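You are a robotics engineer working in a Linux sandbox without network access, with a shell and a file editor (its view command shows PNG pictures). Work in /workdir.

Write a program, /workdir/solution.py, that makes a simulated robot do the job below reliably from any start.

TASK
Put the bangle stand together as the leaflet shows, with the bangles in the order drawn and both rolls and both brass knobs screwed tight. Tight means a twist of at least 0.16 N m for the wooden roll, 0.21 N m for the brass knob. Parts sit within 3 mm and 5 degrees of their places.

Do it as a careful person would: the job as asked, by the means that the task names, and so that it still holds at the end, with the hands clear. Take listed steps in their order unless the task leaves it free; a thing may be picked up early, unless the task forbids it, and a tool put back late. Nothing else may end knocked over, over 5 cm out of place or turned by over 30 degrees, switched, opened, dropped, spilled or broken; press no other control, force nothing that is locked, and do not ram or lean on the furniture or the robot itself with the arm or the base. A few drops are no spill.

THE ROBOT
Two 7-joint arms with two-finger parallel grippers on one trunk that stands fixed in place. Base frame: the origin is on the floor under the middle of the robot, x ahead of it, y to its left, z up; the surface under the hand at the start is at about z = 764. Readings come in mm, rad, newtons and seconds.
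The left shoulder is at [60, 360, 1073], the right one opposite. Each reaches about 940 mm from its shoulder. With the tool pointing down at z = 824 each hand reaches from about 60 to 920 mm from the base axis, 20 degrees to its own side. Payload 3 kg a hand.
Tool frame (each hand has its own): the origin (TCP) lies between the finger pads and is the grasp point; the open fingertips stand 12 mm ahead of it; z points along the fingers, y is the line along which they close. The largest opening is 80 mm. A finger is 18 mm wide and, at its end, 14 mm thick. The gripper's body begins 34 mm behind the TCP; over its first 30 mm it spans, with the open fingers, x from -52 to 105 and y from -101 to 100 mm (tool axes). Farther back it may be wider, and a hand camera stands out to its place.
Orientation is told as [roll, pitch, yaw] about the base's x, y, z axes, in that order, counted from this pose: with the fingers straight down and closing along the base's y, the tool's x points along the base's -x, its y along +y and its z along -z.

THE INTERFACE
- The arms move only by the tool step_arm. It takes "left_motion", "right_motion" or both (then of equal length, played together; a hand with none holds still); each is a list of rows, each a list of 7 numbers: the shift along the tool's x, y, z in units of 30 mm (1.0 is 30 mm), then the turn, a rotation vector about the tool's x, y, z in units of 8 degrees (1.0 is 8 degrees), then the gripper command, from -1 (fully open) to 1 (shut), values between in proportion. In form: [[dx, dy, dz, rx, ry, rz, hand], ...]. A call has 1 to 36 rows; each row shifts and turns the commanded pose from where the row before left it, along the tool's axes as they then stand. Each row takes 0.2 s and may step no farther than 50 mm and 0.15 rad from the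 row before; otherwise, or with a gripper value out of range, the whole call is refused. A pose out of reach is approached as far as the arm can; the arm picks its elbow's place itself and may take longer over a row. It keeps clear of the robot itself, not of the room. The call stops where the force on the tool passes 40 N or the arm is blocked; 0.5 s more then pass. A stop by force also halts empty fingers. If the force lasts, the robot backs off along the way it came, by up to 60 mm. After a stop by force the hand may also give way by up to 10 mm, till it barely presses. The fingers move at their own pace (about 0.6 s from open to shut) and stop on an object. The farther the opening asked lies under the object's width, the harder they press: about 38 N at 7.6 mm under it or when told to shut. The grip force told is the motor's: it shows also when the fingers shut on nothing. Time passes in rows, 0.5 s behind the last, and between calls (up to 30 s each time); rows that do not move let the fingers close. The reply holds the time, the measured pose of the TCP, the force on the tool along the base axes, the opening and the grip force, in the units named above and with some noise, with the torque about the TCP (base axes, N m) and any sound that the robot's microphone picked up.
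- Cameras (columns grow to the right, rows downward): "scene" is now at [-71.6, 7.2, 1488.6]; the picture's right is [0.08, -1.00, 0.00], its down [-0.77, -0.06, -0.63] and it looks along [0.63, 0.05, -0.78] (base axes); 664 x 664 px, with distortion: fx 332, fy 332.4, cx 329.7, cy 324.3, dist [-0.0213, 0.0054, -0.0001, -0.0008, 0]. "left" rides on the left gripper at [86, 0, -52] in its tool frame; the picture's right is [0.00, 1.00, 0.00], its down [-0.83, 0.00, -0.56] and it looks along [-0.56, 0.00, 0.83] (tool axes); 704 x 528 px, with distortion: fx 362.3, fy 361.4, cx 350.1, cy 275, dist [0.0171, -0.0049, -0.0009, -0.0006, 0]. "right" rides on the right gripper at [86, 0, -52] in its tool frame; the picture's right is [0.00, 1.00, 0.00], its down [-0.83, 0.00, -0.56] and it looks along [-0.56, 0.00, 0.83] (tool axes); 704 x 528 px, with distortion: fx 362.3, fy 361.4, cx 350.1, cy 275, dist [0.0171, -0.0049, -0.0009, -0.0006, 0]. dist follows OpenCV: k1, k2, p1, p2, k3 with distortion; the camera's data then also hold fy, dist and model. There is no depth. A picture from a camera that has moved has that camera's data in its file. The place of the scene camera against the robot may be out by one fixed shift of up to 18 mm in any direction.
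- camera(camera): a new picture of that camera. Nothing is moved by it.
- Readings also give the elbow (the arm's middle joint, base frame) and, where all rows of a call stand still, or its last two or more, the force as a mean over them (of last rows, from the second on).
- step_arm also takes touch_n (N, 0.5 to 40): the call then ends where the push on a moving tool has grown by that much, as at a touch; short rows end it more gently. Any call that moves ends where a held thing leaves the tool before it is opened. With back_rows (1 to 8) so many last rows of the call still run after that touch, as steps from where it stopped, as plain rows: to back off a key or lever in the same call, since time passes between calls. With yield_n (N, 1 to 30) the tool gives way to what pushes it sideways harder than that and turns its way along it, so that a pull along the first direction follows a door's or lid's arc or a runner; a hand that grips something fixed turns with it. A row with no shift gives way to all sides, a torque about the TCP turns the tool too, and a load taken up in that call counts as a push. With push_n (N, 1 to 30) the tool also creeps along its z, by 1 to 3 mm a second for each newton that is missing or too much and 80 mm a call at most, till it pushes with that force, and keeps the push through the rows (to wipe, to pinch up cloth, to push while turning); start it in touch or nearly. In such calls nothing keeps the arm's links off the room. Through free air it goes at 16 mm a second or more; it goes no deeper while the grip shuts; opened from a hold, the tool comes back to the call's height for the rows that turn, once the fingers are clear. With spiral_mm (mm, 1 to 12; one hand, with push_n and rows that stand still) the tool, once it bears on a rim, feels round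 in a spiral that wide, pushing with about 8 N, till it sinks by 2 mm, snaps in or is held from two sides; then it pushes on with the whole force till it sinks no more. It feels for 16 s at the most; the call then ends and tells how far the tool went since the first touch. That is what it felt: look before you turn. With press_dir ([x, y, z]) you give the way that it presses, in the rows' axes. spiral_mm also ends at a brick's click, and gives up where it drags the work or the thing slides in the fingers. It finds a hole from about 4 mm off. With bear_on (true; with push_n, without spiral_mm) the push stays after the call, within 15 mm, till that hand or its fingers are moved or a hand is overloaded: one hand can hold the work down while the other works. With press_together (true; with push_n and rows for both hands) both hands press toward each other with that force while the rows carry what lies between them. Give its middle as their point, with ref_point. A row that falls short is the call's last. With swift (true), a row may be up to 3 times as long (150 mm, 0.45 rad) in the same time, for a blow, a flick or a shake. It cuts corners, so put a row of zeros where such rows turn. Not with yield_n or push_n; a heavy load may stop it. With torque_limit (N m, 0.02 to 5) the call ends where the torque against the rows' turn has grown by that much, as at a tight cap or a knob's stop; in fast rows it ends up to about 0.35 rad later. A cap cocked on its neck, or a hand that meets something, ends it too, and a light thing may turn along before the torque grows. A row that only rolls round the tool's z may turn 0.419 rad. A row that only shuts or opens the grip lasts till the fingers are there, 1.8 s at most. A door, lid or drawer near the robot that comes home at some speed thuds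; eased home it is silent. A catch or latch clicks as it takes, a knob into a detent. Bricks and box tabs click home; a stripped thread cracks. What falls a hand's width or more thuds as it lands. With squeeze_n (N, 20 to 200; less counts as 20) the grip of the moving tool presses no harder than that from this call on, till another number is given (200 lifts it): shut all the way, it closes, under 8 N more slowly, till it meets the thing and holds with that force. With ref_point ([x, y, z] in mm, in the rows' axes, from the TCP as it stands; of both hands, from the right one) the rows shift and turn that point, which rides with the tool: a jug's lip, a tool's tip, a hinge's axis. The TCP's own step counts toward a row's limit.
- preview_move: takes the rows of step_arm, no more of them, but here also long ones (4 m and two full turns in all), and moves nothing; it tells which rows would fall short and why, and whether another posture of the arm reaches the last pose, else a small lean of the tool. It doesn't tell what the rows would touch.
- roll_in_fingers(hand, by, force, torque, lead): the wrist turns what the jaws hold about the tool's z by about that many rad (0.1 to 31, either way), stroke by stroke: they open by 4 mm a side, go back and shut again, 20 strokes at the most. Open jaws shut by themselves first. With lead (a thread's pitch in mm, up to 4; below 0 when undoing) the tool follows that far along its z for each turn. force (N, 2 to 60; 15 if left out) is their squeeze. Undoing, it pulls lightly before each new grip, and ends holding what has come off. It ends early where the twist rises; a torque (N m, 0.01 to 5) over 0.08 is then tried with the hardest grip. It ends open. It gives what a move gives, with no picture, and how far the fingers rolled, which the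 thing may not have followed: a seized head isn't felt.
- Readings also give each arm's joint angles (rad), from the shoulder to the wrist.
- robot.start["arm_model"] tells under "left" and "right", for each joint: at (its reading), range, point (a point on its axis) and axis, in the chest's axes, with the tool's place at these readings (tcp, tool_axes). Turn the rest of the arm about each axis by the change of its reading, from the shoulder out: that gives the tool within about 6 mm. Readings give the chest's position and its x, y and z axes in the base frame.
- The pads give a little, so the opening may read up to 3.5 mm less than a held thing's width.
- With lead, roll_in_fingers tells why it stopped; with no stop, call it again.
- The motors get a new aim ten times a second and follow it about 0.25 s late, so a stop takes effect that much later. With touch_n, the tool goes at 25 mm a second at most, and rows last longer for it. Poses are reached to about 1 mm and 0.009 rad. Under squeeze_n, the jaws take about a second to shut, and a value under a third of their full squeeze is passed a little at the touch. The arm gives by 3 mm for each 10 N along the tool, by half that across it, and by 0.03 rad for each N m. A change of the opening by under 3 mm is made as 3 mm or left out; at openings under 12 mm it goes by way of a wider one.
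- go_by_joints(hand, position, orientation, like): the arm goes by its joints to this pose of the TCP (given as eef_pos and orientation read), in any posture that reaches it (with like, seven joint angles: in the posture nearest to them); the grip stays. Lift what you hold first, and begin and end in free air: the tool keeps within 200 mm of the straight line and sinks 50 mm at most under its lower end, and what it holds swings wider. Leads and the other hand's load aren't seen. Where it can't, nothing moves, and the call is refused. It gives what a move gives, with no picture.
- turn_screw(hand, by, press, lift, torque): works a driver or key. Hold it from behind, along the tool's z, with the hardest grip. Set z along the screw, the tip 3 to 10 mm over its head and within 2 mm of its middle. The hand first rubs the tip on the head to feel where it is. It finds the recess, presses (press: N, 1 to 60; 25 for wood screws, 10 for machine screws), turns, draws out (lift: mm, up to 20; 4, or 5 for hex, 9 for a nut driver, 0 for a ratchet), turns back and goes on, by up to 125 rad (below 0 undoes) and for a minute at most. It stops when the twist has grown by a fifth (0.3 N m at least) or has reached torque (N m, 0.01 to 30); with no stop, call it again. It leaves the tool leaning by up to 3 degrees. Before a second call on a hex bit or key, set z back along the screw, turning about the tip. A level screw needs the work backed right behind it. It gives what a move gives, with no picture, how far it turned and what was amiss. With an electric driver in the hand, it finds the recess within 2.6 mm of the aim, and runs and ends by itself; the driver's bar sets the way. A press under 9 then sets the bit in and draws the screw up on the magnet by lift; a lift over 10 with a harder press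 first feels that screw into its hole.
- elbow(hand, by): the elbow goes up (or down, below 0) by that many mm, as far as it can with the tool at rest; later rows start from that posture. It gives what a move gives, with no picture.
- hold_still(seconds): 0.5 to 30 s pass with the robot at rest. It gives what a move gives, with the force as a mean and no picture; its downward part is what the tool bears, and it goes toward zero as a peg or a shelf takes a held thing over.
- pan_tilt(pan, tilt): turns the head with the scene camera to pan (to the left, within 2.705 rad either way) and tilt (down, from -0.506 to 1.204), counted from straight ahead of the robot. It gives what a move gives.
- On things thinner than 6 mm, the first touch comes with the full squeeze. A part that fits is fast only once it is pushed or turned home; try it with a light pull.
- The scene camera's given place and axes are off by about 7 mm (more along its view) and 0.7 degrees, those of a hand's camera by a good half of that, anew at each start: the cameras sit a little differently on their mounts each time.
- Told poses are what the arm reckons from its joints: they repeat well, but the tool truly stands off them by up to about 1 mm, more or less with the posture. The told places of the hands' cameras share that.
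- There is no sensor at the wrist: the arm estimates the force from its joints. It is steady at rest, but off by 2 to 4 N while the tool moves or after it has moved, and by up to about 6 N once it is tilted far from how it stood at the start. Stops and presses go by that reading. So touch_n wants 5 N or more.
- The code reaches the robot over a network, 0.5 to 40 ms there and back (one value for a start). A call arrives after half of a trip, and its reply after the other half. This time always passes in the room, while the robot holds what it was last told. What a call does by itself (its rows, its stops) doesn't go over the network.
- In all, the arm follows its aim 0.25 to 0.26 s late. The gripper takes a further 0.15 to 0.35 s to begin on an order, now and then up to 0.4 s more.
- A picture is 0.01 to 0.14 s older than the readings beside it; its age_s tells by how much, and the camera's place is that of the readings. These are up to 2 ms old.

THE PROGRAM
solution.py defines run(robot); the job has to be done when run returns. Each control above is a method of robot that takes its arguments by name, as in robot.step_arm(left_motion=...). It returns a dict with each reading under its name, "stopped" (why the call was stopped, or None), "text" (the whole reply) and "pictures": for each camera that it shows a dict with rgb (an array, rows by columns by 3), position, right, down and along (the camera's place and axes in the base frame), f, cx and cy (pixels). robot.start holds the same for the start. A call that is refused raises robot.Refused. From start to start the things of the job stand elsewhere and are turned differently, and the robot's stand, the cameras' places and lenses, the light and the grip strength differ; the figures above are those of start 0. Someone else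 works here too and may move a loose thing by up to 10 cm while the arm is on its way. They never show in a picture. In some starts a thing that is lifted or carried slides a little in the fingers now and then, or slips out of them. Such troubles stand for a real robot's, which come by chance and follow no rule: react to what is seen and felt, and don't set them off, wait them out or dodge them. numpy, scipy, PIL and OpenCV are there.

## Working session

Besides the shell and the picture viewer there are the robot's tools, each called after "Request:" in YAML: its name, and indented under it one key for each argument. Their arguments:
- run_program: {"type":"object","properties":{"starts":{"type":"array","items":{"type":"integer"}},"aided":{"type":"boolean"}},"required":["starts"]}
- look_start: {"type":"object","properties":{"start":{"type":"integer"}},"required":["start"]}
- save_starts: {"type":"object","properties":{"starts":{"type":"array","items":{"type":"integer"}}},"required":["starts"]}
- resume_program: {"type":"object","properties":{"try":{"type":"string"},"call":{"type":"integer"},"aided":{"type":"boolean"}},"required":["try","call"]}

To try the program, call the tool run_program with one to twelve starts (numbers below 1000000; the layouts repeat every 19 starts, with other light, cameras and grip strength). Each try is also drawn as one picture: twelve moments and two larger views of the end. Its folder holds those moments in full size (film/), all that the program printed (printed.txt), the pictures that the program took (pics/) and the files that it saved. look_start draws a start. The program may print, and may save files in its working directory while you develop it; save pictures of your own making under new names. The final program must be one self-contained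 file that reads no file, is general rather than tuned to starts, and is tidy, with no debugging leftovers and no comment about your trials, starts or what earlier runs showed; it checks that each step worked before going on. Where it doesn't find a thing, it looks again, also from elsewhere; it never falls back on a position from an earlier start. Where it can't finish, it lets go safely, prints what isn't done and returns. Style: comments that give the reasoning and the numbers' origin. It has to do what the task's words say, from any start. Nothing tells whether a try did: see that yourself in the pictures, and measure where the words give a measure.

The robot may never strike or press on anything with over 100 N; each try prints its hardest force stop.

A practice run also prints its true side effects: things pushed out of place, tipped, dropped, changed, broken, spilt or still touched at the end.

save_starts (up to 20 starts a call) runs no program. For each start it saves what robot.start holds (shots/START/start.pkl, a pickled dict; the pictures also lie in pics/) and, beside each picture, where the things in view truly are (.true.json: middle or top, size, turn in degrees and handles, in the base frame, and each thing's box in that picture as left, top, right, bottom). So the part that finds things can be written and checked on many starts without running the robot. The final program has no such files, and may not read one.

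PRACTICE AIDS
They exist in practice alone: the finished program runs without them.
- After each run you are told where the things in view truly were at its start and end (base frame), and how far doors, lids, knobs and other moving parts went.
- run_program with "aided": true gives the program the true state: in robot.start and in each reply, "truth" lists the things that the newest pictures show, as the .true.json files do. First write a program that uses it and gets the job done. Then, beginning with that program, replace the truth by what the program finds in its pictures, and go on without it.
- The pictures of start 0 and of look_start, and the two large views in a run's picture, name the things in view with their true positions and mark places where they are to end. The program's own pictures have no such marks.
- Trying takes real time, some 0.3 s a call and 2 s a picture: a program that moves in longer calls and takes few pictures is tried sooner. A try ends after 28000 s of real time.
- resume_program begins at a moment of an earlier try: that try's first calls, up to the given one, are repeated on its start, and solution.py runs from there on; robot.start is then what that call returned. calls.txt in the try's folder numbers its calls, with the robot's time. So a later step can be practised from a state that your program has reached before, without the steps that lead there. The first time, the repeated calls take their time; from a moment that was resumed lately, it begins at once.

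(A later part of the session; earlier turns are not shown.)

View /workdir/v/m.png

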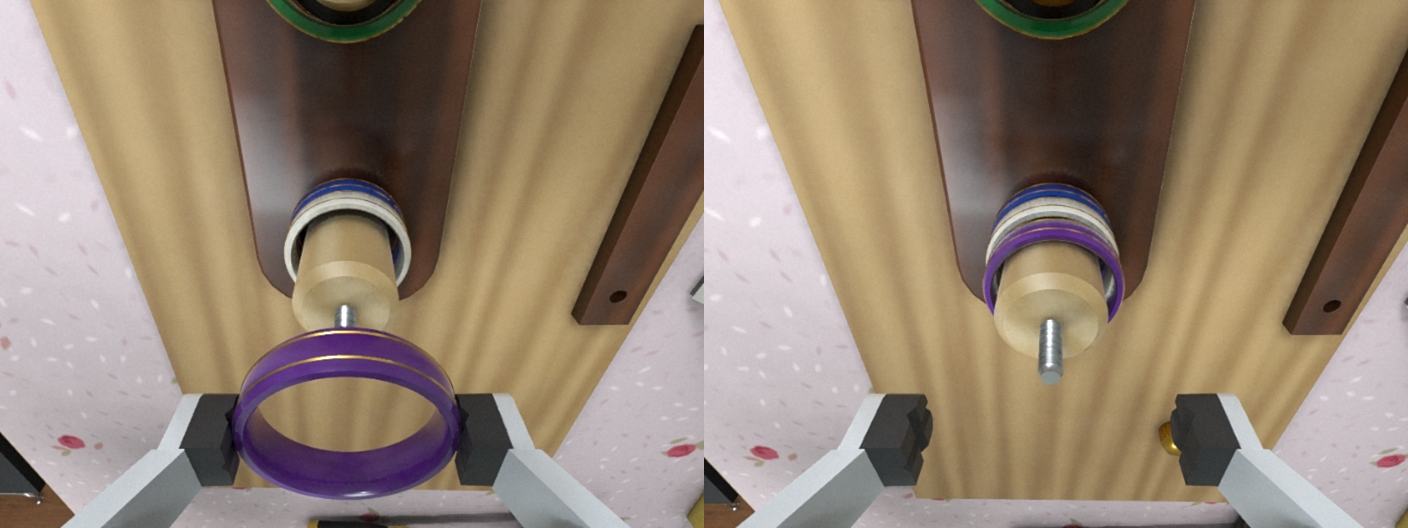

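```bash
cd /workdir/dev && ls && wc -l a_geo.py b_shapes.py c_fit.py d_see.py e_arm.py f_plan.py g_job.py z_dev.py && cat build.sh && cat d_see.py
```

```text
a_geo.py
b_shapes.py
bak14
bak17
bak19
build.sh
c_fit.py
cal.pkl
cal1.py
cal2.py
calf.pkl
cam.py
d_see.py
dims.py
dims2.py
e_arm.py
ed.py
ex1.py
ex2.py
ex3.py
ex4.py
ex5.py
ex6.py
ex7.py
ex8.py
exp.txt
f_plan.py
g_job.py
lay.py
lg
lib0.py
lib1.py
mont.py
off.py
old1
old2
resume.txt
rv.py
sq.py
t1.py
t10.py
t11.py
t12.py
t13.py
t14.py
t15.py
t16.py
t17.py
t2.py
t3.py
t4.py
t5.py
t6.py
t7.py
t8.py
t9.py
x_drop.py
y_survey.py
z_dev.py
   177 a_geo.py
    80 b_shapes.py
   216 c_fit.py
   263 d_see.py
   191 e_arm.py
   239 f_plan.py
   638 g_job.py
   104 z_dev.py
  1908 total
#!/bin/sh
cd /workdir/dev
cat a_geo.py b_shapes.py c_fit.py d_see.py e_arm.py f_plan.py g_job.py "$@" > ../solution.py
python3 -m py_compile ../solution.py && python3 -m pyflakes ../solution.py 2>/dev/null; rm -rf ../__pycache__


# ---------------------------------------------------------------- what is on the table

def yaws(start, stop, step, stance=np.eye(4)):
    return [pose(turn=angle * DEG * Z) @ stance for angle in np.arange(start, stop, step)]


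def on_its_side(radius, middle):
    return pose(radius * Z, 90 * DEG * Y) @ pose(-middle * Z)


# For each kind: the ways it can rest, and how many places the search proposes.
STANCES = {
    'board': (yaws(-12, 12, 1), 10),
    'leaflet': (yaws(-20, 21, 2), 40),
    'base': (yaws(-90, 90, 6), 12),
    'bar': (yaws(-90, 90, 6), 30),
    'bangle': ([np.eye(4)], 16),
    'knob': ([np.eye(4)] + yaws(0, 360, 30, on_its_side(KNOB_RADIUS, KNOB_HEIGHT / 2)), 60),
    'roll': ([np.eye(4)] + yaws(0, 360, 10, on_its_side(ROLL_RADIUS, ROLL_BODY / 2)), 200),
}
KIT = {'bar': 1, 'bangle': 6, 'knob': 2, 'roll': 2}

# Hues (see View.tone) less that of the kit's board, which cancels light and colour cast, and their spreads.
HUES = {
    'base': ((0.02, -0.28), (0.35, 0.2)), 'bar': ((0.06, -0.26), (0.4, 0.22)),
    'roll': ((-0.08, -0.04), (0.15, 0.2)), 'knob': ((0.06, 0.92), (0.25, 0.45)),
    'red bangle': ((1.2, -0.2), (0.7, 0.4)), 'blue bangle': ((-0.65, -1.2), (0.45, 0.55)),
    'yellow bangle': ((0.03, 1.5), (0.35, 1.0)), 'white bangle': ((-0.23, -0.33), (0.2, 0.2)),
    'green bangle': ((-1.0, 0.15), (0.6, 0.6)), 'purple bangle': ((0.4, -1.4), (0.4, 0.6)),
}
# True things show 0.4 to 0.85 of their edges, chance likenesses of the right hue a third at most.
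SEEN = 0.34


class Part:
    def __init__(self, kind, frame):
        self.kind, self.name, self.frame, self.shape = kind, kind, frame, SHAPES[kind]

    @property
    def middle(self):
        body = self.shape.solids[0]
        return apply(self.frame, (body.min(0) + body.max(0)) / 2)

    @property
    def cloud(self):
        return apply(self.frame, self.shape.skin)

    @property
    def occluder(self):
        return self.shape, self.frame, 1.0

    def covers(self, points, margin=0):
        """Which points lie over or under the board or the base."""
        corner = BASE_CORNER if self.kind == 'base' else 0
        beyond = np.abs(apply(inverse(self.frame), points) - self.shape.middle) - (self.shape.high - self.shape.low) / 2
        return np.linalg.norm((beyond - margin + corner)[..., :2].clip(0), axis=-1) <= corner

    def overlaps(self, others):
        return any(np.linalg.norm(self.cloud[:, :2] - other.middle[:2], axis=1).min() < 6
                   or np.linalg.norm(self.middle[:2] - other.middle[:2]) < 20 for other in others)


class Room:
    """What is known of the table: the board, the leaflet, the stand so far, loose parts and clutter."""

    def __init__(self):
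        self.board = self.leaflet = self.base = None
        # The last part on the stand is pending as long as it is not yet checked or tight.
        self.built, self.loose, self.pending = [], [], None
        self.clutter = np.zeros((0, 3))
        self.board_hue = {}

    def things(self, without=None):
        return [part for part in (self.leaflet, self.base, *self.built, *self.loose) if part and part is not without]

    def ground(self, points, margin=0):
        """The height of the table, the board or the base under each point."""
        heights = np.full(np.shape(points)[:-1], float(TABLE_Z))
        for part, thickness in ((self.board, BOARD_HEIGHT), (self.base, BASE_HEIGHT)):
            if part:
                heights += thickness * part.covers(points, margin)
        return heights

    def move_stand(self, frame):
        change = frame @ inverse(self.base.frame)
        for part in (self.base, *self.built):
            part.frame = change @ part.frame

    def fit_finished(self, kinds, guess, views, error):
        """Fits the stand's finished parts of some kinds as one thing. Gives the base's pose and the score."""
        fitted = [part for part in (self.base, *self.built) if part.kind in kinds and part is not self.pending]
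        change = guess @ inverse(self.base.frame)
        others = [(part.shape, change @ part.frame, 1) for part in self.built if part not in fitted]
        return fit(stand_shape(tuple(part.kind for part in fitted)), guess, views, error, others=others)

    def fit_stand(self, guess, views, shift):
        """Fits the stand as standing level on the board. Gives the base's pose and the score."""
        # The base looks the same after half a turn; it has not been turned that far.
        turn = wrapped(2 * heading(guess[:3, 0]) - 2 * heading(self.base.frame[:3, 0])) / 2 + heading(self.base.frame[:3, 0])
        guess = pose([*guess[:2, 3], TABLE_Z + BOARD_HEIGHT], turn * Z)
        frame, score = self.fit_finished(('base', 'roll', 'bar'), guess, views, (shift, shift, 0.7, 0.15, 0.15, shift))
        if len(self.built) > 2 and score > SEEN:
            # The rolls are what further parts go on, so they have the last word.
            finer, share = self.fit_finished(('roll',), frame, views, (1, 1, 0.5, 0.1, 0.1, 0.5))
            frame = finer if share > SEEN else frame
        return frame, score

    def occluders(self, part):
        return [other.occluder for other in self.things(part)
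                if other is self.leaflet or np.linalg.norm(other.middle - part.middle) < 170]

    def name_by_hue(self, part, views):
        """Names the part after the hue that it shows most, and gives that hue's share."""
        core = apply(part.frame, part.shape.core)
        leaflet = [self.leaflet.occluder] if self.leaflet else []
        pixels = [view.project(core[view.open_to(core, [(view.fingers, view.tool, 2), *leaflet])]) for view in views]
        hues = [sample(view.tone, shown[None])[0, :, 1:] - self.board_hue[view.hand]
                for view, shown in zip(views, pixels) if len(shown)]
        if not hues:
            return 0
        shares = {name: (np.linalg.norm((np.vstack(hues) - hue) / spread, axis=1) < 1).mean()
                  for name, (hue, spread) in HUES.items() if name.endswith(part.kind)}
        # Every bangle is white where it gleams, so any colour outweighs white.
        part.name = max(shares, key=lambda name: shares[name] * (0.25 if 'white' in name else 1))
        return shares[part.name] * (2 if part.kind == 'bangle' else 1)

    def rests(self, part):
        """The part's pose when it lies level on what is under its middle and, at an edge, when it has tipped over that."""
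        axis, middle = part.frame[:3, 2], part.middle
        level = np.sign(axis[2]) * Z if abs(axis[2]) > 0.7 else unit(axis * [1, 1, 0])
        frame = pose(turn=np.arccos(min(axis @ level, 1)) * unit(np.cross(axis, level))) @ shifted(part.frame, -middle)
        spokes = apply(frame, part.shape.skin)
        poses = [shifted(frame, [*middle[:2], self.ground(middle) - spokes[:, 2].min()])]
        if self.ground(middle + spokes).max() > self.ground(middle):
            # The edges of board and base run along the board's axes. The part tips until its middle is lowest.
            tips = np.array([angle * DEG * edge for angle in range(-40, 41) for edge in self.board.frame.T[:2, :3]])
            points = middle + spokes @ Rotation.from_rotvec(tips).as_matrix().transpose(0, 2, 1)
            lifts = (self.ground(points) - points[..., 2]).max(1)
            best = np.argmin(lifts + np.linalg.norm(tips, axis=1))
            poses.append(pose(middle + lifts[best] * Z, tips[best]) @ frame)
        return poses

    def refine(self, part, views, shift, turn):
        """Fits a loose part as resting on the ground or, if that is clearly better, as propped on something."""
        others = self.occluders(part)

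        def fit_at_rest(guess):
            fits = []
            for way, rest in enumerate(self.rests(Part(part.kind, guess))):
                fits.append(fit(part.shape, rest, views, (shift, shift, 0.7, 0.3, 0.3, turn), others=others))
                if way:
                    # How far a part tips depends on where it lies.
                    rest = self.rests(Part(part.kind, fits[-1][0]))[-1]
                    fits.append(fit(part.shape, rest, views, (2, 2, 0.7, 1, 1, turn), others=others))
            return max(fits, key=lambda result: result[1])

        frame, score = fit_at_rest(part.frame)
        if part.kind == 'knob' or part.kind == 'roll' and lean(frame) > 1:
            # A knob may lie on its dome, and from afar a roll looks much the same from either end.
            over, better = fit_at_rest(frame @ pose(part.shape.solids[0][:, 2].max() * Z, np.pi * Y))
            if better > score + 0.12 * frame[2, 2].round():
                part.frame, frame, score = over, over, better
        if score > 0.25:
            for guess in (raised(frame, 3), part.frame):
                tilted, better = fit(part.shape, guess, views, (shift, shift, 4, 7, 7, turn), others=others)
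                if better > score + 0.15:
                    frame, score = tilted, better - 0.15
        part.frame = frame
        return score

    def search(self, kind, views, low, high):
        """The things of one kind between two corners of the table, the best seen first."""
        stances, count = STANCES[kind]
        plain, found = kind in ('board', 'leaflet'), []
        leaflet = [self.leaflet.occluder] if self.leaflet and not plain else []
        for guess in likely_poses(SHAPES[kind], stances, views, low, high, count):
            part = Part(kind, raised(guess, TABLE_Z if plain else self.ground(guess[:3, 3])))
            if plain:
                part.frame, score = fit(part.shape, part.frame, views, (7, 7, 0.7, 0.3, 0.3, 1.5))
            elif part.overlaps(self.loose) or self.name_by_hue(part, views) < 0.2:
                continue
            else:
                score = self.refine(part, views, 4, 6) * (self.name_by_hue(part, views) > 0.35)
            # A few straight edges at the border of a picture or of the leaflet prove little.
            shown = np.any([view.open_to(part.cloud[::10], leaflet) for view in views], 0).mean()
            unusual = kind == 'knob' and lean(part.frame) > 1
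            found.append((score * min(1, shown / (0.4 if plain else 0.9)) - 0.12 * unusual, part))
        best = []
        for score, part in sorted(found, key=lambda each: -each[0]):
            alike = [other for other in best + self.built if other.name == part.name]
            if score > SEEN and not (alike and kind == 'bangle') and not part.overlaps(alike + best + self.loose):
                best.append(part)
        return best

    def take_in(self, views):
        """Finds everything anew in views that cover the table. Tells whether board and base are there."""
        self.loose = []
        if self.board:
            frame, score = fit(self.board.shape, self.board.frame, views, (3, 3, 0.7, 0.1, 0.1, 0.5))
            self.board = Part('board', frame) if score > SEEN else None
        self.board = self.board or next(iter(self.search('board', views, (380, -350), (950, 350))), None)
        if not self.board:
            return False
        for view in views:
            # The views disagree by a millimetre or two; the board's edges bring them together.
            seen, score = fit(self.board.shape, self.board.frame, [view], (2, 2, 1, 0.15, 0.15, 0.2))
            if score > SEEN:
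                view.camera = self.board.frame @ inverse(seen) @ view.camera
        for hand in {view.hand for view in views} - set(self.board_hue):
            tones = [sample(view.tone, pixels[None])[0, view.inside(pixels)] for view in views
                     for pixels in [view.project(self.board.cloud[::50])] if view.hand == hand]
            self.board_hue[hand] = np.median(np.vstack(tones), 0)[1:]
        centre = self.board.middle[:2]
        low, high = np.maximum(centre - (380, 520), MAP_CORNER), centre + (350, 520)
        self.leaflet, *_ = self.search('leaflet', views, centre + (120, -300), centre + (400, 300)) + [self.leaflet]

        self.base = self.base or Part('base', self.board.frame)
        stances, count = STANCES['base']
        guesses = likely_poses(self.base.shape, stances, views, centre - BOARD_HALF, centre + BOARD_HALF, count)
        fits = [self.fit_stand(guess, views, 4) for guess in [self.base.frame, *guesses]]
        frame, score = max(((frame, score * (self.name_by_hue(Part('base', frame), views) > 0.3)) for frame, score in fits),
                           key=lambda result: result[1])
        if score < SEEN:
            return False
        self.move_stand(frame)
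        for kind, count in KIT.items():
            count -= sum(part.kind == kind for part in self.built)
            if count:
                self.loose += self.search(kind, views, low, high)[:count]
        self.find_clutter(views)
        return True

    def find_clutter(self, views):
        """Marks the cells of the map where no view shows bare cloth and no known thing is in the way."""
        cells = MAP_POINTS[::3, ::3]
        on_board = self.board.covers(cells, 15)
        rim = self.board.covers(cells, 90) & ~on_board
        bare, seen = on_board.copy(), np.zeros_like(on_board)
        for view in views:
            tone, shown = [layer[::3, ::3] for layer in view.from_above(view.tone)]
            hidden = np.zeros(view.rgb.shape[:2], np.float32)
            for part in self.things():
                cv2.fillConvexPoly(hidden, cv2.convexHull(np.int32(view.project(part.cloud))), 1)
            shown &= view.from_above(hidden)[0][::3, ::3] < 0.01
            if (shown & rim).sum() > 100:
                # Shadows darken the cloth by up to a half but hardly change its hue.
                off = tone - np.median(tone[shown & rim], 0)
                tolerance = 0.17 + 0.15 * np.minimum(off[..., 0], 0)
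                bare |= shown & (off[..., 0] > -0.7) & (np.linalg.norm(off[..., 1:], axis=2) < tolerance)
                seen |= shown
        # Thin lines and spots under 50 mm are the cloth's pattern.
        marked = cv2.morphologyEx(np.uint8(seen & ~bare), cv2.MORPH_OPEN, np.ones((3, 3)))
        _, labels, boxes, _ = cv2.connectedComponentsWithStats(cv2.morphologyEx(marked, cv2.MORPH_CLOSE, np.ones((3, 3))))
        marked = (labels > 0) & (boxes[labels, 2:4].max(2) * 3 * CELL > 50)
        # Tools and cloths stand about 60 mm high; farther out stand boxes and racks.
        far = ~self.board.covers(cells, np.array([320, 170, 0]))
        self.clutter = np.vstack([cells[marked] + height * Z for height in (10, 27, 44, 60)]
                                 + [cells[marked & far][::4] + height * Z for height in range(90, 260, 30)])

    def obstacles(self, without=None):
        return np.float32(np.vstack([self.clutter] + [part.cloud for part in self.things(without)]))
```

```bash
cd /workdir/dev && cat g_job.py
```

```text
# ---------------------------------------------------------------- the job

Step = collections.namedtuple('Step', 'name where seat')


def steps_of_leaflet():
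    """The leaflet's steps, with each part's seat in the base's frame."""
    sides = {'left': STUD_Y, 'right': -STUD_Y}
    bangles = [('red', 'blue'), ('yellow', 'white'), ('green', 'purple')]
    layers = [(('roll', 'roll'), BASE_HEIGHT)] + [
        ([f'{colour} bangle' for colour in pair], BASE_HEIGHT + layer * BANGLE_HEIGHT) for layer, pair in enumerate(bangles)]
    steps = [Step(name, side, pose((0, sides[side], z))) for names, z in layers for name, side in zip(names, sides)]
    return (steps + [Step('bar', 'top', pose((BASE_HEIGHT + ROLL_BODY) * Z))]
            + [Step('knob', side, pose((0, y, BASE_HEIGHT + ROLL_BODY + BAR_HEIGHT))) for side, y in sides.items()])


def stud_tip(step):
    """How far the stud that a step's part goes on stands over that part's seat."""
    return BASE_HEIGHT + (BASE_STUD if step.name == 'roll' else ROLL_LENGTH) - step.seat[2, 3]


# A held part is carried this far over the stud's tip.
CLEAR = 18
UPRIGHT, LYING = np.eye(4), on_its_side(0, 0)
# The twists that the task asks for (N m), and what is added for the error of the arm's torque reading.
TIGHT, TWIST_DOUBT = {'roll': 0.16, 'knob': 0.21}, 0.1
# The fingers sink by up to 3 mm under the push; from this height they touch neither stud nor bar.
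SCREW_HEIGHT = {'roll': 60.5, 'knob': 17}
# A stroke runs between these rolls of the wrist, which keep 0.65 rad from the last joint's ends.
STROKE = 2.2
# A part sinks on its stud until the threads meet: four turns before it is home for a roll, six for a knob.
PITCH, TURNS = 1.25, {'roll': 4, 'knob': 6}
# From so far to either side of a seat the camera sees the studs past the held part and the fingers.
ASIDE = {'roll': 35, 'bangle': 8, 'bar': 66, 'knob': 30}
# A hole finds its stud from about 2 mm off. After a miss the aim is moved about, in the tool's x and y.
AIMS = [(0, 0, 0), (-1.5, 0, 0), (1.5, 0, 0), (0, 1.5, 0), (0, -1.5, 0)]
# To reach round the bangles on the stand the hand leans 66 degrees, its TCP 6 mm short of the roll's axis.
# From these heights over the base the pads cover the lower two bangles and the upper two, while
# the hand keeps about 3 mm from base, roll and bar.
PINCHES = [pointing_down((-6, 0, height), np.pi, 66 * DEG) for height in (17, 28)]
STAND_OFF = shifted(PINCHES[0], (-80, 0, 30))
# The pictures measure a bangle's place to about 0.7 mm; this keeps it within the 3 mm allowed.
CENTRED = 2.2


class Job:
    def __init__(self, robot):
        self.robot, self.room = robot, Room()
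        self.arms = [Arm(robot, 'left'), Arm(robot, 'right')]
        self.surveys = 0
        # How far the pending part has been screwed.
        self.screwed = 0
        # Where the base stood at first, and a part that was on its way to its seat but is not seen there.
        self.home = self.missed = None

    # ------------------------------------------------------------ moving and looking

    def travel(self, arm, goal):
        self.make_room_for(arm)
        for corner in Planner(self.room, arm.held).way(arm, arm.aim, goal, arm.hold if arm.held else None):
            arm.go(corner)

    def park(self, arm):
        if mismatch(arm.tool, arm.rest)[0] > 20:
            corners = [raised(arm.aim, max(0, arm.rest[2, 3] - arm.aim[2, 3])), arm.rest]
            if self.room.board:
                corners = Planner(self.room).way(arm, arm.aim, arm.rest)
            for corner in corners:
                arm.go(corner)

    def make_room_for(self, arm):
        self.park(self.arms[self.arms[0] is arm])

    def survey(self):
        """Each hand looks down on its half of the table and ahead to the back, from other places each time."""
        x, y = self.room.board.middle[:2] if self.room.board else (640, -20)
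        dx, dy = [(0, 0), (-60, 50), (30, -70)][self.surveys % 3]
        self.surveys += 1
        views = []
        for arm in self.arms:
            self.park(arm)
        for arm in self.arms:
            arm.fingers(80)
            arm.raise_elbow()
            for ahead, aside, pitch in ((x - 55, 215, 34), (min(x + 95, 700), 170, 12)):
                tools = [pointing_down((ahead + dx - back, y + arm.side * (aside + dy), 1080), 0, pitch * DEG)
                         for back in range(0, 250, 10)]
                arm.go(min(tools, key=lambda tool: max(arm.strain(tool), 0.6)))
                views.append(arm.look())
            arm.go(arm.rest)
        if not self.room.take_in(views):
            raise Trouble('the base is not in sight')
        if self.home is None or apart(self.home, self.room.base.frame) > 40:
            self.home = self.room.base.frame

    def inspect(self, arm, part):
        """Looks at a loose part and its neighbours from just above."""
        view, name, before = arm.look(), part.name, part.frame
        # A lying part may have rolled a little.
        for shift in (4, 11):
            part.frame = before
            if (self.room.refine(part, [view], shift, 5) > (0.6 if part.kind == 'bar' else 0.45)
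                    and self.room.name_by_hue(part, [view]) > 0.25 and part.name == name):
                break
        else:
            raise Trouble(f'the {name} is not where it was')
        for other in self.room.loose:
            if other is not part and np.linalg.norm(other.middle - part.middle) < 120:
                before = other.frame
                if not view.inside(view.project(other.cloud)).all() or self.room.refine(other, [view], 3, 3) < 0.5:
                    other.frame = before

    def see_held(self, arm, view, felt=False):
        """Finds how the part lies in the fingers, which leave it free to slide and to swing about their line.

        If it is felt how far the part sticks out, that is left as it is.
        """
        part, guess = arm.held, view.tool @ arm.hold
        for slide, swing in ((2.5, 4), (8, 14)):
            shifts = slide, 0.4, 0.05 if felt and slide < 8 else slide
            frame, score = fit(part.shape, guess, [view], (*shifts, 0.7, swing, 0.7), view.tool)
            if part.kind == 'knob' and mismatch(guess, frame)[1] < 5 * DEG:
                # A knob is so round that a swing of a few degrees is as likely an error of the fit.
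                frame, score = fit(part.shape, guess, [view], (*shifts, 0.1, 0.1, 0.1), view.tool)
            if score > 0.45:
                arm.hold = inverse(view.tool) @ frame
                view.riding.append((part.shape, frame, 1.5))
                return True
        return False

    def see_stand(self, view, about=None):
        """Finds the stand anew; it may have been turned clockwise about a stud that was screwed on."""
        best = None, 0
        for angle in [0] if about is None else np.arange(0, -90, -6) * DEG:
            result = self.room.fit_stand(spun(self.room.base.frame, angle, about), [view], 3.5)
            best = max(best, result, key=lambda each: each[1])
            if best[1] > 0.5 and angle < 0:
                break
        if best[1] < SEEN:
            raise Trouble('the stand is not where it was')
        self.room.move_stand(best[0])

    # ------------------------------------------------------------ fetching a part

    def over_seat(self, arm, part, hold, step):
        """The spin at which the part best goes on its seat, and the cost of that for the arm."""
        seat, back = self.room.base.frame @ step.seat, inverse(hold)

        def cost(spin):
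            tool = raised(seat @ pose(turn=spin * Z), stud_tip(step) + CLEAR) @ back
            if part.kind in TIGHT:
                return arm.strain(arm.upright(tool[:3, 3], 0)) + abs(arm.split(tool)[2] - STROKE) / 10
            return arm.strain(tool) + abs(arm.split(tool)[2]) / 20

        return min((cost(spin), spin) for spin in np.arange(0, 360, 180 if part.kind == 'bar' else 5) * DEG)[::-1]

    def plan_direct(self, part, step):
        """A grip in which the part can go straight on to its seat."""
        seat = raised(self.room.base.frame @ step.seat, stud_tip(step) + CLEAR)
        onward = {arm: 2 * arm.strain(arm.upright(seat[:3, 3] + GRIP_HEIGHTS[part.kind][0] * Z, 0)) for arm in self.arms}
        picks = Planner(self.room, part).picks(self.arms, lambda arm, grip: onward[arm] if grip.fitting else np.inf)
        for _, (arm, grip) in itertools.islice(picks, 8):
            spin, cost = self.over_seat(arm, part, grip.hold, step)
            self.make_room_for(arm)
            hover = raised(grip.tool, HOVER)
            if cost < np.inf and arm.reaches([hover, grip.tool, hover, seat @ pose(turn=spin * Z) @ inverse(grip.hold)]):
                return Plan(arm, part, grip)
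        return None

    def plan_move(self, part, step, stance):
        """A grip in which the part can be set down at a free spot, upright or lying."""
        planner = Planner(self.room, part)

        def tilt_after(_, grip):
            angle = abs(np.pi - lean(grip.hold) - lean(stance))
            return angle / 2 if angle < 62 * DEG else np.inf

        spots, previews = None, 0
        for _, (arm, grip) in itertools.islice(planner.picks(self.arms, tilt_after), 25):
            spots = spots or planner.spots(self.arms, self.room.base.frame @ step.seat, stance)
            places = [place for _, place in itertools.islice(planner.places(arm, grip.hold, grip.width, spots), 2)]
            if places and previews < 10:
                self.make_room_for(arm)
                previews += 1
                there = [raised(grip.tool, HOVER), grip.tool, raised(grip.tool, HOVER)]
                if arm.reaches(there) and any(arm.reaches(there + [raised(place, HOVER), place]) for place in places):
                    return Plan(arm, part, grip, stance)
        return None

    def plan_slide(self, part):
        """A way to slide the bar out of a place where the hand is too wide to grip it."""
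        planner = Planner(self.room, part)
        for _, shift in itertools.islice(planner.shifts(self.arms), 6):
            for _, (arm, grip) in itertools.islice(planner.presses(self.arms, shift), 2):
                self.make_room_for(arm)
                if arm.reaches([raised(grip.tool, HOVER), grip.tool, shifted(grip.tool, shift)]):
                    return Plan(arm, part, grip, shift=shift)
        return None

    def plans(self, step, begun):
        """Ways to get on with a step, the shortest first (None where there is no such way)."""
        base = self.room.base.frame
        parts = sorted((part for part in self.room.loose if part.name == step.name),
                       key=lambda part: (part not in begun, part.middle @ base[:3, 1] * -np.sign(step.seat[1, 3])))
        if not parts:
            raise Trouble(f'no {step.name} is in sight')
        for part in parts:
            yield self.plan_direct(part, step)
            yield self.plan_move(part, step, UPRIGHT)
            if lean(part.frame) > 1:
                yield self.plan_move(part, step, LYING)
            if part.kind == 'bar':
                yield self.plan_slide(part)
        # No finger fits beside the part: its neighbours have to go first.
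        distances = {other: np.linalg.norm(other.middle - parts[0].middle) for other in self.room.loose}
        for other in sorted(distances, key=distances.get)[1:]:
            if distances[other] < 130 and other not in begun:
                yield self.plan_move(other, step, LYING if 1 < lean(other.frame) < 2 else UPRIGHT)

    def fetch(self, step):
        """Gets the step's part straight into a hand that reaches its seat, by way of free spots if need be."""
        inspected, begun = None, []
        for _ in range(14):
            plan = next(filter(None, self.plans(step, begun)), None)
            if not plan:
                raise Trouble(f'no grip fits the {step.name}')
            arm, part, grip, stance, shift = plan
            known = part is inspected and apart(arm.tool, grip.tool) < 40
            if arm.opening != grip.opening:
                arm.fingers(grip.opening)
            self.travel(arm, raised(grip.tool, HOVER))
            if not known:
                self.inspect(arm, part)
                inspected = part
                continue
            if shift is not None:
                self.slide(arm, part, shift)
            else:
                self.take(arm, part, grip)
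                if stance is None:
                    return arm
                self.set_down(arm, step, stance)
            inspected, begun = None, begun + [part]
        raise Trouble(f'the {step.name} does not get nearer to its seat')

    def slide(self, arm, part, shift):
        """Presses on the part and draws it along; the pads hold better on wood than wood on the board."""
        touched = 0 < arm.lower(HOVER + 10) < 14
        if touched:
            arm.play(arm.path(arm.aim, shifted(arm.aim, shift), 5), push_n=8, press_dir=(-arm.aim[2, :3]).tolist())
            part.frame = shifted(part.frame, shift)
        arm.go(raised(arm.tool, HOVER))
        if not touched:
            raise Trouble(f'the fingers did not get onto the {part.name}')

    def take(self, arm, part, grip):
        left = arm.lower(HOVER)
        if 0 < left < 3:
            arm.go(raised(arm.tool, 1.5))
        if left >= 3 or not arm.grip(grip.width):
            arm.fingers(grip.opening)
            arm.go(raised(grip.tool, HOVER))
            raise Trouble(f'the fingers did not get the {part.name}')
        self.room.loose.remove(part)
        arm.held, arm.hold, arm.taken = part, grip.hold, grip
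        arm.go(raised(grip.tool, 35))

    def set_down(self, arm, step, stance):
        """Sets the held part down at a free spot or, if there is none, where it came from."""
        part, width = arm.held, arm.taken.width
        self.see_held(arm, arm.look())
        planner = Planner(self.room, part)
        spots = planner.spots(self.arms, self.room.base.frame @ step.seat, stance)
        places = (tool for _, tool in itertools.islice(planner.places(arm, arm.hold, width, spots), 12))
        tool = next((tool for tool in places if arm.reaches([raised(tool, HOVER), tool])), arm.taken.tool)
        before = arm.hold
        self.travel(arm, raised(tool, 30))
        if self.see_held(arm, arm.look()) and mismatch(before, arm.hold)[1] < 25 * DEG:
            tool = tool @ before @ inverse(arm.hold)
            arm.go(raised(tool, 30))
        if arm.lower(34) > 12:
            arm.go(raised(tool, 40))
            raise Trouble(f'something is in the way of the {part.name}')
        part.frame = arm.tool @ arm.hold
        part.frame = self.room.rests(part)[0]
        if stance is LYING:
            # Fingers that stay close for a moment keep the part from rolling away.
            arm.release(width - 8)
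            arm.wait()
        arm.release(width)
        self.room.loose.append(part)
        arm.go(raised(arm.tool, HOVER))

    # ------------------------------------------------------------ fitting a part
< truncated lines 297-336 >
...d(arm.tool, 6))
        if not touched or abs(more) > 4.5:
            raise Trouble(f'the stud for the {step.name} is not where it is seen')
        arm.hold = shifted(arm.hold, more * Z)

    def come_down(self, arm, step, aim, depth):
        """Lowers the held part until it touches, or to a depth under the stud's tip. Gives how deep it got."""
        threaded = step.name in TIGHT
        if threaded:
            self.feel_tip(arm, step)
        self.check_held(arm, threaded)
        on_tip = raised(self.seated(arm, step), stud_tip(step)) @ pose(aim)
        arm.settle(raised(on_tip, 4))
        arm.lower(4 + depth)
        if threaded:
            # A steady push lets the chamfers find each other.
            arm.play([arm.aim] * 4, push_n=10)
        return on_tip[2, 3] - arm.tool[2, 3]

    def let_go_on_stand(self, arm, step, height=0):
        part = arm.held
        arm.release(arm.taken.width)
        part.frame = raised(self.room.base.frame @ step.seat, height)
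        self.room.built.append(part)
        self.missed, self.room.pending = None, part

    def put_on(self, step):
        """Fetches the step's part and leaves it on the stand."""
        arm = self.fetch(step)
        self.missed, kind, tip = arm.held, arm.held.kind, stud_tip(step)
        step = step._replace(seat=step.seat @ pose(turn=self.over_seat(arm, arm.held, arm.hold, step)[0] * Z))
        if kind in TIGHT:
            depth, enough = tip, 0.57 * (tip - PITCH * TURNS[kind])
        elif kind == 'bar':
            depth, enough = tip + 4, tip - 4
        else:
            # The palm would meet the stud, so a bangle falls the last 2 to 4 cm, guided by the roll.
            depth = 29 + GRIP_HEIGHTS['bangle'][0]
            enough = depth - 3
        for aim in AIMS:
            self.line_up(arm, step)
            sunk = self.come_down(arm, step, aim, depth)
            if sunk > enough:
                return self.start_thread(arm, step) if kind in TIGHT else self.let_go_on_stand(arm, step)
            arm.go(raised(arm.tool, sunk + CLEAR))
        raise Trouble(f'the {step.name} does not go onto its stud')

    def start_thread(self, arm, step):
        """Makes the first stroke in the grip that brought the part, about the part's own axis."""
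        axis, start = (arm.tool @ arm.hold)[:3, 3], arm.split(arm.tool)[2]
        part, arm.held = arm.held, None
        arm.play([spun(arm.aim, -angle, axis) for angle in np.arange(0.135, start + STROKE, 0.135)], push_n=10)
        self.screwed = start - arm.split(arm.tool)[2]
        arm.held = part
        self.let_go_on_stand(arm, step, PITCH * (TURNS[part.kind] - self.screwed / (2 * np.pi)))

    def see_seated(self, part, seat, view):
        """Finds a part of the stand near its seat. Gives its pose in the seat's frame, or None."""
        seat = self.room.base.frame @ seat
        guess = raised(seat, np.clip(part.frame[2, 3] - seat[2, 3], 0, 6))
        # A bangle can only lie flat on what is under it, but up to 5.5 mm off the axis.
        error = (2.5, 2.5, 0.3, 0.1, 0.1, 0.1) if part.kind == 'bangle' else (1, 1, 2, 0.7, 0.7, 0.5)
        frame, score = fit(part.shape, guess, [view], error, others=self.room.occluders(part))
        if score < SEEN:
            return None
        part.frame = frame
        return inverse(seat) @ frame

    def see_pending(self, arm, step):
        """Looks at the pending part, if need be also from farther back. Gives its pose in its seat's frame."""
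        part, start = self.room.pending, arm.aim
        for aside in (0, 30, -30):
            if aside:
                arm.go(raised(start, 30))
                arm.go(raised(start, 30) @ pose(aside * Y))
            view = arm.look()
            self.see_stand(view, part.frame[:3, 3] if part.kind in TIGHT else None)
            place = self.see_seated(part, step.seat, view)
            found = Part(part.kind, part.frame)
            if place is not None and self.room.name_by_hue(found, [view]) > 0.2 and found.name == part.name:
                if aside:
                    arm.go(raised(start, 30))
                    arm.go(start)
                return place
        self.room.built.remove(part)
        self.missed, self.room.pending = part, None
        raise Trouble(f'the {part.name} is not on its seat')

    def arm_for(self, place):
        """The arm that is at a place already, or else the one that reaches it more easily."""
        return min(self.arms, key=lambda arm: arm.strain(arm.upright(place, 0)) - (apart(arm.tool, pose(place)) < 30))

    # ------------------------------------------------------------ screwing

    def stroke(self, arm, kind):
        """Turns the gripped part as far as the wrist goes, slowly near the thread's end, and opens the fingers.

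        If it met resistance, gives the torque reading of the open hand, else None. That reading drifts
        as the arm moves, so the twist has to be counted from a zero taken in the same pose.
        """
        start, stop = arm.split(arm.tool)[2], None
        fast = min(start + STROKE, 2 * np.pi * TURNS[kind] - 0.6 - self.screwed)
        if fast > 0.1:
            stop = arm.play(arm.rolled(fast, 0.41), push_n=15, torque_limit=0.3)
        for _ in range(4):
            left = arm.split(arm.tool)[2] + STROKE
            if not stop and left > 0.3:
                stop = arm.play(arm.rolled(min(left, 1.4), 0.04), push_n=18, torque_limit=0.3)
        self.screwed += start - arm.split(arm.tool)[2]
        arm.release(WIDTH[kind])
        if not stop:
            return None
        arm.wait()
        return arm.torque

    def twist(self, arm, kind, zero):
        """Twists the gripped part against its stop, a little at a time, and gives the twist that it took.

        The hand presses the stand onto the board, where friction holds it up to about 0.55 N m.
        Beyond that the whole stand turns along, so the thread cannot be stripped.
        """
        for _ in range(8):
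            arm.play(arm.rolled(0.03, 1) * 4, push_n=20)
            self.screwed += 0.03
            if arm.torque - zero > TIGHT[kind] + 1.5 * TWIST_DOUBT:
                break
        twist = arm.torque
        arm.release(WIDTH[kind])
        arm.wait()
        return twist - (zero + arm.torque) / 2

    def tighten(self, step):
        """Screws the pending part home, stroke by stroke, looking at it before each new grip."""
        part, twist, zero = self.room.pending, 0, None
        width, grip_height = WIDTH[part.kind], SCREW_HEIGHT[part.kind]
        arm = self.arm_for(part.frame[:3, 3] + grip_height * Z)
        if apart(arm.tool, part.frame) > 8:
            arm.fingers(opening_for(width))
            self.travel(arm, arm.upright(part.frame[:3, 3] + (grip_height + 50) * Z, STROKE))
        for _ in range(22):
            tight, roll = twist >= TIGHT[part.kind] + TWIST_DOUBT, arm.split(arm.tool)[2]
            arm.go(arm.upright([*arm.tool[:2, 3], max(arm.tool[2, 3], part.frame[2, 3] + grip_height + 10)], roll))
            if not tight and zero is None and roll < STROKE - 0.3:
                arm.play(arm.rolled(roll - STROKE, 0.41))
            place = self.see_pending(arm, step)
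            if tight:
                if place[2, 3] > 2.5:
                    raise Trouble(f'the {part.name} is stuck above its seat')
                print(f'The {step.where} {part.name} took a twist of {twist:.2f} N m.')
                return
            arm.go(arm.upright(part.frame[:3, 3] + (grip_height - min(place[2, 3], 0)) * Z, arm.split(arm.tool)[2]))
            if not arm.grip(width):
                arm.release(width)
                raise Trouble(f'the fingers did not get the {part.name} on its stud')
            if zero is None:
                # The strokes make the stand creep; drawing it back bit by bit keeps it in its place.
                back = (self.home @ step.seat - part.frame)[:3, 3] * [1, 1, 0]
                if np.linalg.norm(back) > 5:
                    arm.play([shifted(arm.aim, 4 * unit(back))])
                zero = self.stroke(arm, part.kind)
            else:
                twist, zero = self.twist(arm, part.kind, zero), None
        raise Trouble(f'the {part.name} does not get tight')

    # ------------------------------------------------------------ centring the bangles

    def plan_pinches(self, seat):
        """Two ways to reach round the bangles over a seat, about at right angles: (arm, turn of the seat)."""
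        room, options = self.room, []
        others = np.vstack([room.clutter] + [part.cloud for part in (room.leaflet, *room.loose) if part])
        # The angles count from the robot's side toward the stand's end; below 15 the palm would meet the other roll.
        for angle, arm in itertools.product(np.arange(15, 136, 7.5), self.arms):
            turn = pose(turn=-np.sign(seat[1, 3]) * angle * DEG * Z)
            tools = [room.base.frame @ seat @ turn @ each for each in (STAND_OFF, *PINCHES)]
            clearance = min(box_distance(apply(inverse(tool), others), hand_boxes(80)) for tool in tools)
            cost = max(map(arm.strain, tools)) + ramp(-clearance, -3, 0) + 0.1 * (apart(arm.tool, tools[0]) > 200)
            if cost < np.inf and clearance > -3:
                options.append((cost, angle, arm, turn))
        pairs = [(a[0] + b[0] + abs(b[1] - a[1] - 90) / 8, (a[2:], b[2:]))
                 for a, b in itertools.combinations(options, 2) if 65 < b[1] - a[1] < 100]
        if not pairs:
            raise Trouble('no arm reaches round the bangles')
        return min(pairs, key=lambda each: each[0])[1]

    def pinch(self, arm, seat, layers):
        """Closes the fingers to just over the bangles' width, which centres them along the fingers' line.

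        The lower ones come first, as they take the upper ones along. Gives a view of the result.
        """
        arm.fingers(80)
        self.travel(arm, self.room.base.frame @ seat @ STAND_OFF)
        self.see_stand(arm.look())
        frame = self.room.base.frame @ seat
        near = frame @ shifted(PINCHES[0], (-32, 0, 6))
        arm.go(near)
        stop = arm.play(arm.path(near, frame @ PINCHES[0], 4), touch_n=8)
        for tool in [] if stop else PINCHES[:layers - 1 or 1]:
            arm.settle(frame @ tool)
            arm.fingers(2 * BANGLE_RADIUS)
            arm.fingers(80)
        arm.go(shifted(arm.tool, -32 * frame[:3, 0]))
        arm.go(frame @ STAND_OFF)
        if stop:
            raise Trouble('the fingers did not get round the bangles')
        view = arm.look()
        self.see_stand(view)
        return view

    def centre(self, side):
        """Centres the bangles on one roll by a pinch from two sides, and checks it on the top one."""
        stack = [(part, step.seat) for part, step in zip(self.room.built, steps_of_leaflet())
                 if part.kind == 'bangle' and step.where == side]
        for _ in range(3):
            for arm, turn in self.plan_pinches(stack[0][1]):
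                view = self.pinch(arm, stack[0][1] @ turn, len(stack))
            for part, seat in stack:
                part.frame = self.room.base.frame @ seat
            place = self.see_seated(*stack[-1], view)
            if place is not None and np.hypot(*place[:2, 3]) < CENTRED:
                return
        raise Trouble(f'the {side} bangles do not come to the middle')

    # ------------------------------------------------------------ the whole

    def do(self, step):
        if step.name == 'centring of the bangles':
            return self.centre(step.where)
        if not self.room.pending:
            self.put_on(step)
        part = self.room.pending
        if part.kind in TIGHT:
            self.tighten(step)
        else:
            above = (self.room.base.frame @ step.seat)[:3, 3] + (stud_tip(step) + CLEAR + 5) * Z
            arm = self.arm_for(above)
            self.travel(arm, pose([*arm.tool[:2, 3], above[2]], arm.tool[:3, :3])
                        if apart(arm.tool, pose(above)) < 25 else arm.upright(above, 0))
            place = self.see_pending(arm, step)
            if place[2, 3] > 2.5:
                raise Trouble(f'the {part.name} is stuck above its seat')
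            if part.kind == 'bangle' and np.hypot(*place[:2, 3]) > CENTRED:
                self.centre(step.where)
        part.frame, self.room.pending = self.room.base.frame @ step.seat, None

    def empty_hands(self, step):
        for arm in self.arms:
            if arm.held:
                upright = (arm.tool @ arm.hold)[2, 2] > 0.7 or arm.held.kind in ('bangle', 'bar')
                self.set_down(arm, step, UPRIGHT if upright else LYING)
            elif arm.gap > arm.opening + 2:
                arm.fingers(80)

    def start_afresh(self, steps):
        """Empties the hands and finds everything anew."""
        self.empty_hands(steps[0])
        self.survey()
        part, self.missed = self.missed, None
        if part:
            # A part that lies nowhere else may be on its seat after all, so it is looked for there next.
            part.frame = self.room.base.frame @ steps[0].seat
            self.room.loose = [other for other in self.room.loose if apart(other.frame, part.frame) > 10]
            if sum(other.name == part.name for other in self.room.loose) < sum(step.name == part.name for step in steps):
                self.room.built.append(part)
                self.room.pending = part

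    def leave(self, steps):
        """Sets down what is still in a hand and takes the hands out of the way."""
        try:
            if steps:
                self.empty_hands(steps[0])
        except Trouble as trouble:
            print(f'Letting go where the hand is, as {trouble}.')
        for arm in self.arms:
            try:
                if arm.held:
                    arm.lower(arm.tool[2, 3] - TABLE_Z)
                    arm.release(arm.taken.width)
                    arm.go(raised(arm.tool, HOVER))
                self.park(arm)
            except Trouble as trouble:
                print(f'The {arm.name} hand is not at rest, as {trouble}.')

    def run(self):
        steps, failures, fresh = steps_of_leaflet(), 0, False
        # Screwing the knobs on jolts the stand, which shifts the loose bangles on it.
        steps += [Step('centring of the bangles', step.where, step.seat) for step in steps[-2:]]
        while steps and failures < 7:
            try:
                if not fresh:
                    self.start_afresh(steps)
                    fresh = True
                self.do(steps[0])
                steps, failures = steps[1:], 0
            except Trouble as trouble:
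                print(f'Trying again, as {trouble}.')
                failures, fresh = failures + 1, False
        self.leave(steps)
        if steps:
            print('Not done:', ', '.join(f'{step.where} {step.name}' for step in steps))


def run(robot):
    Job(robot).run()
```

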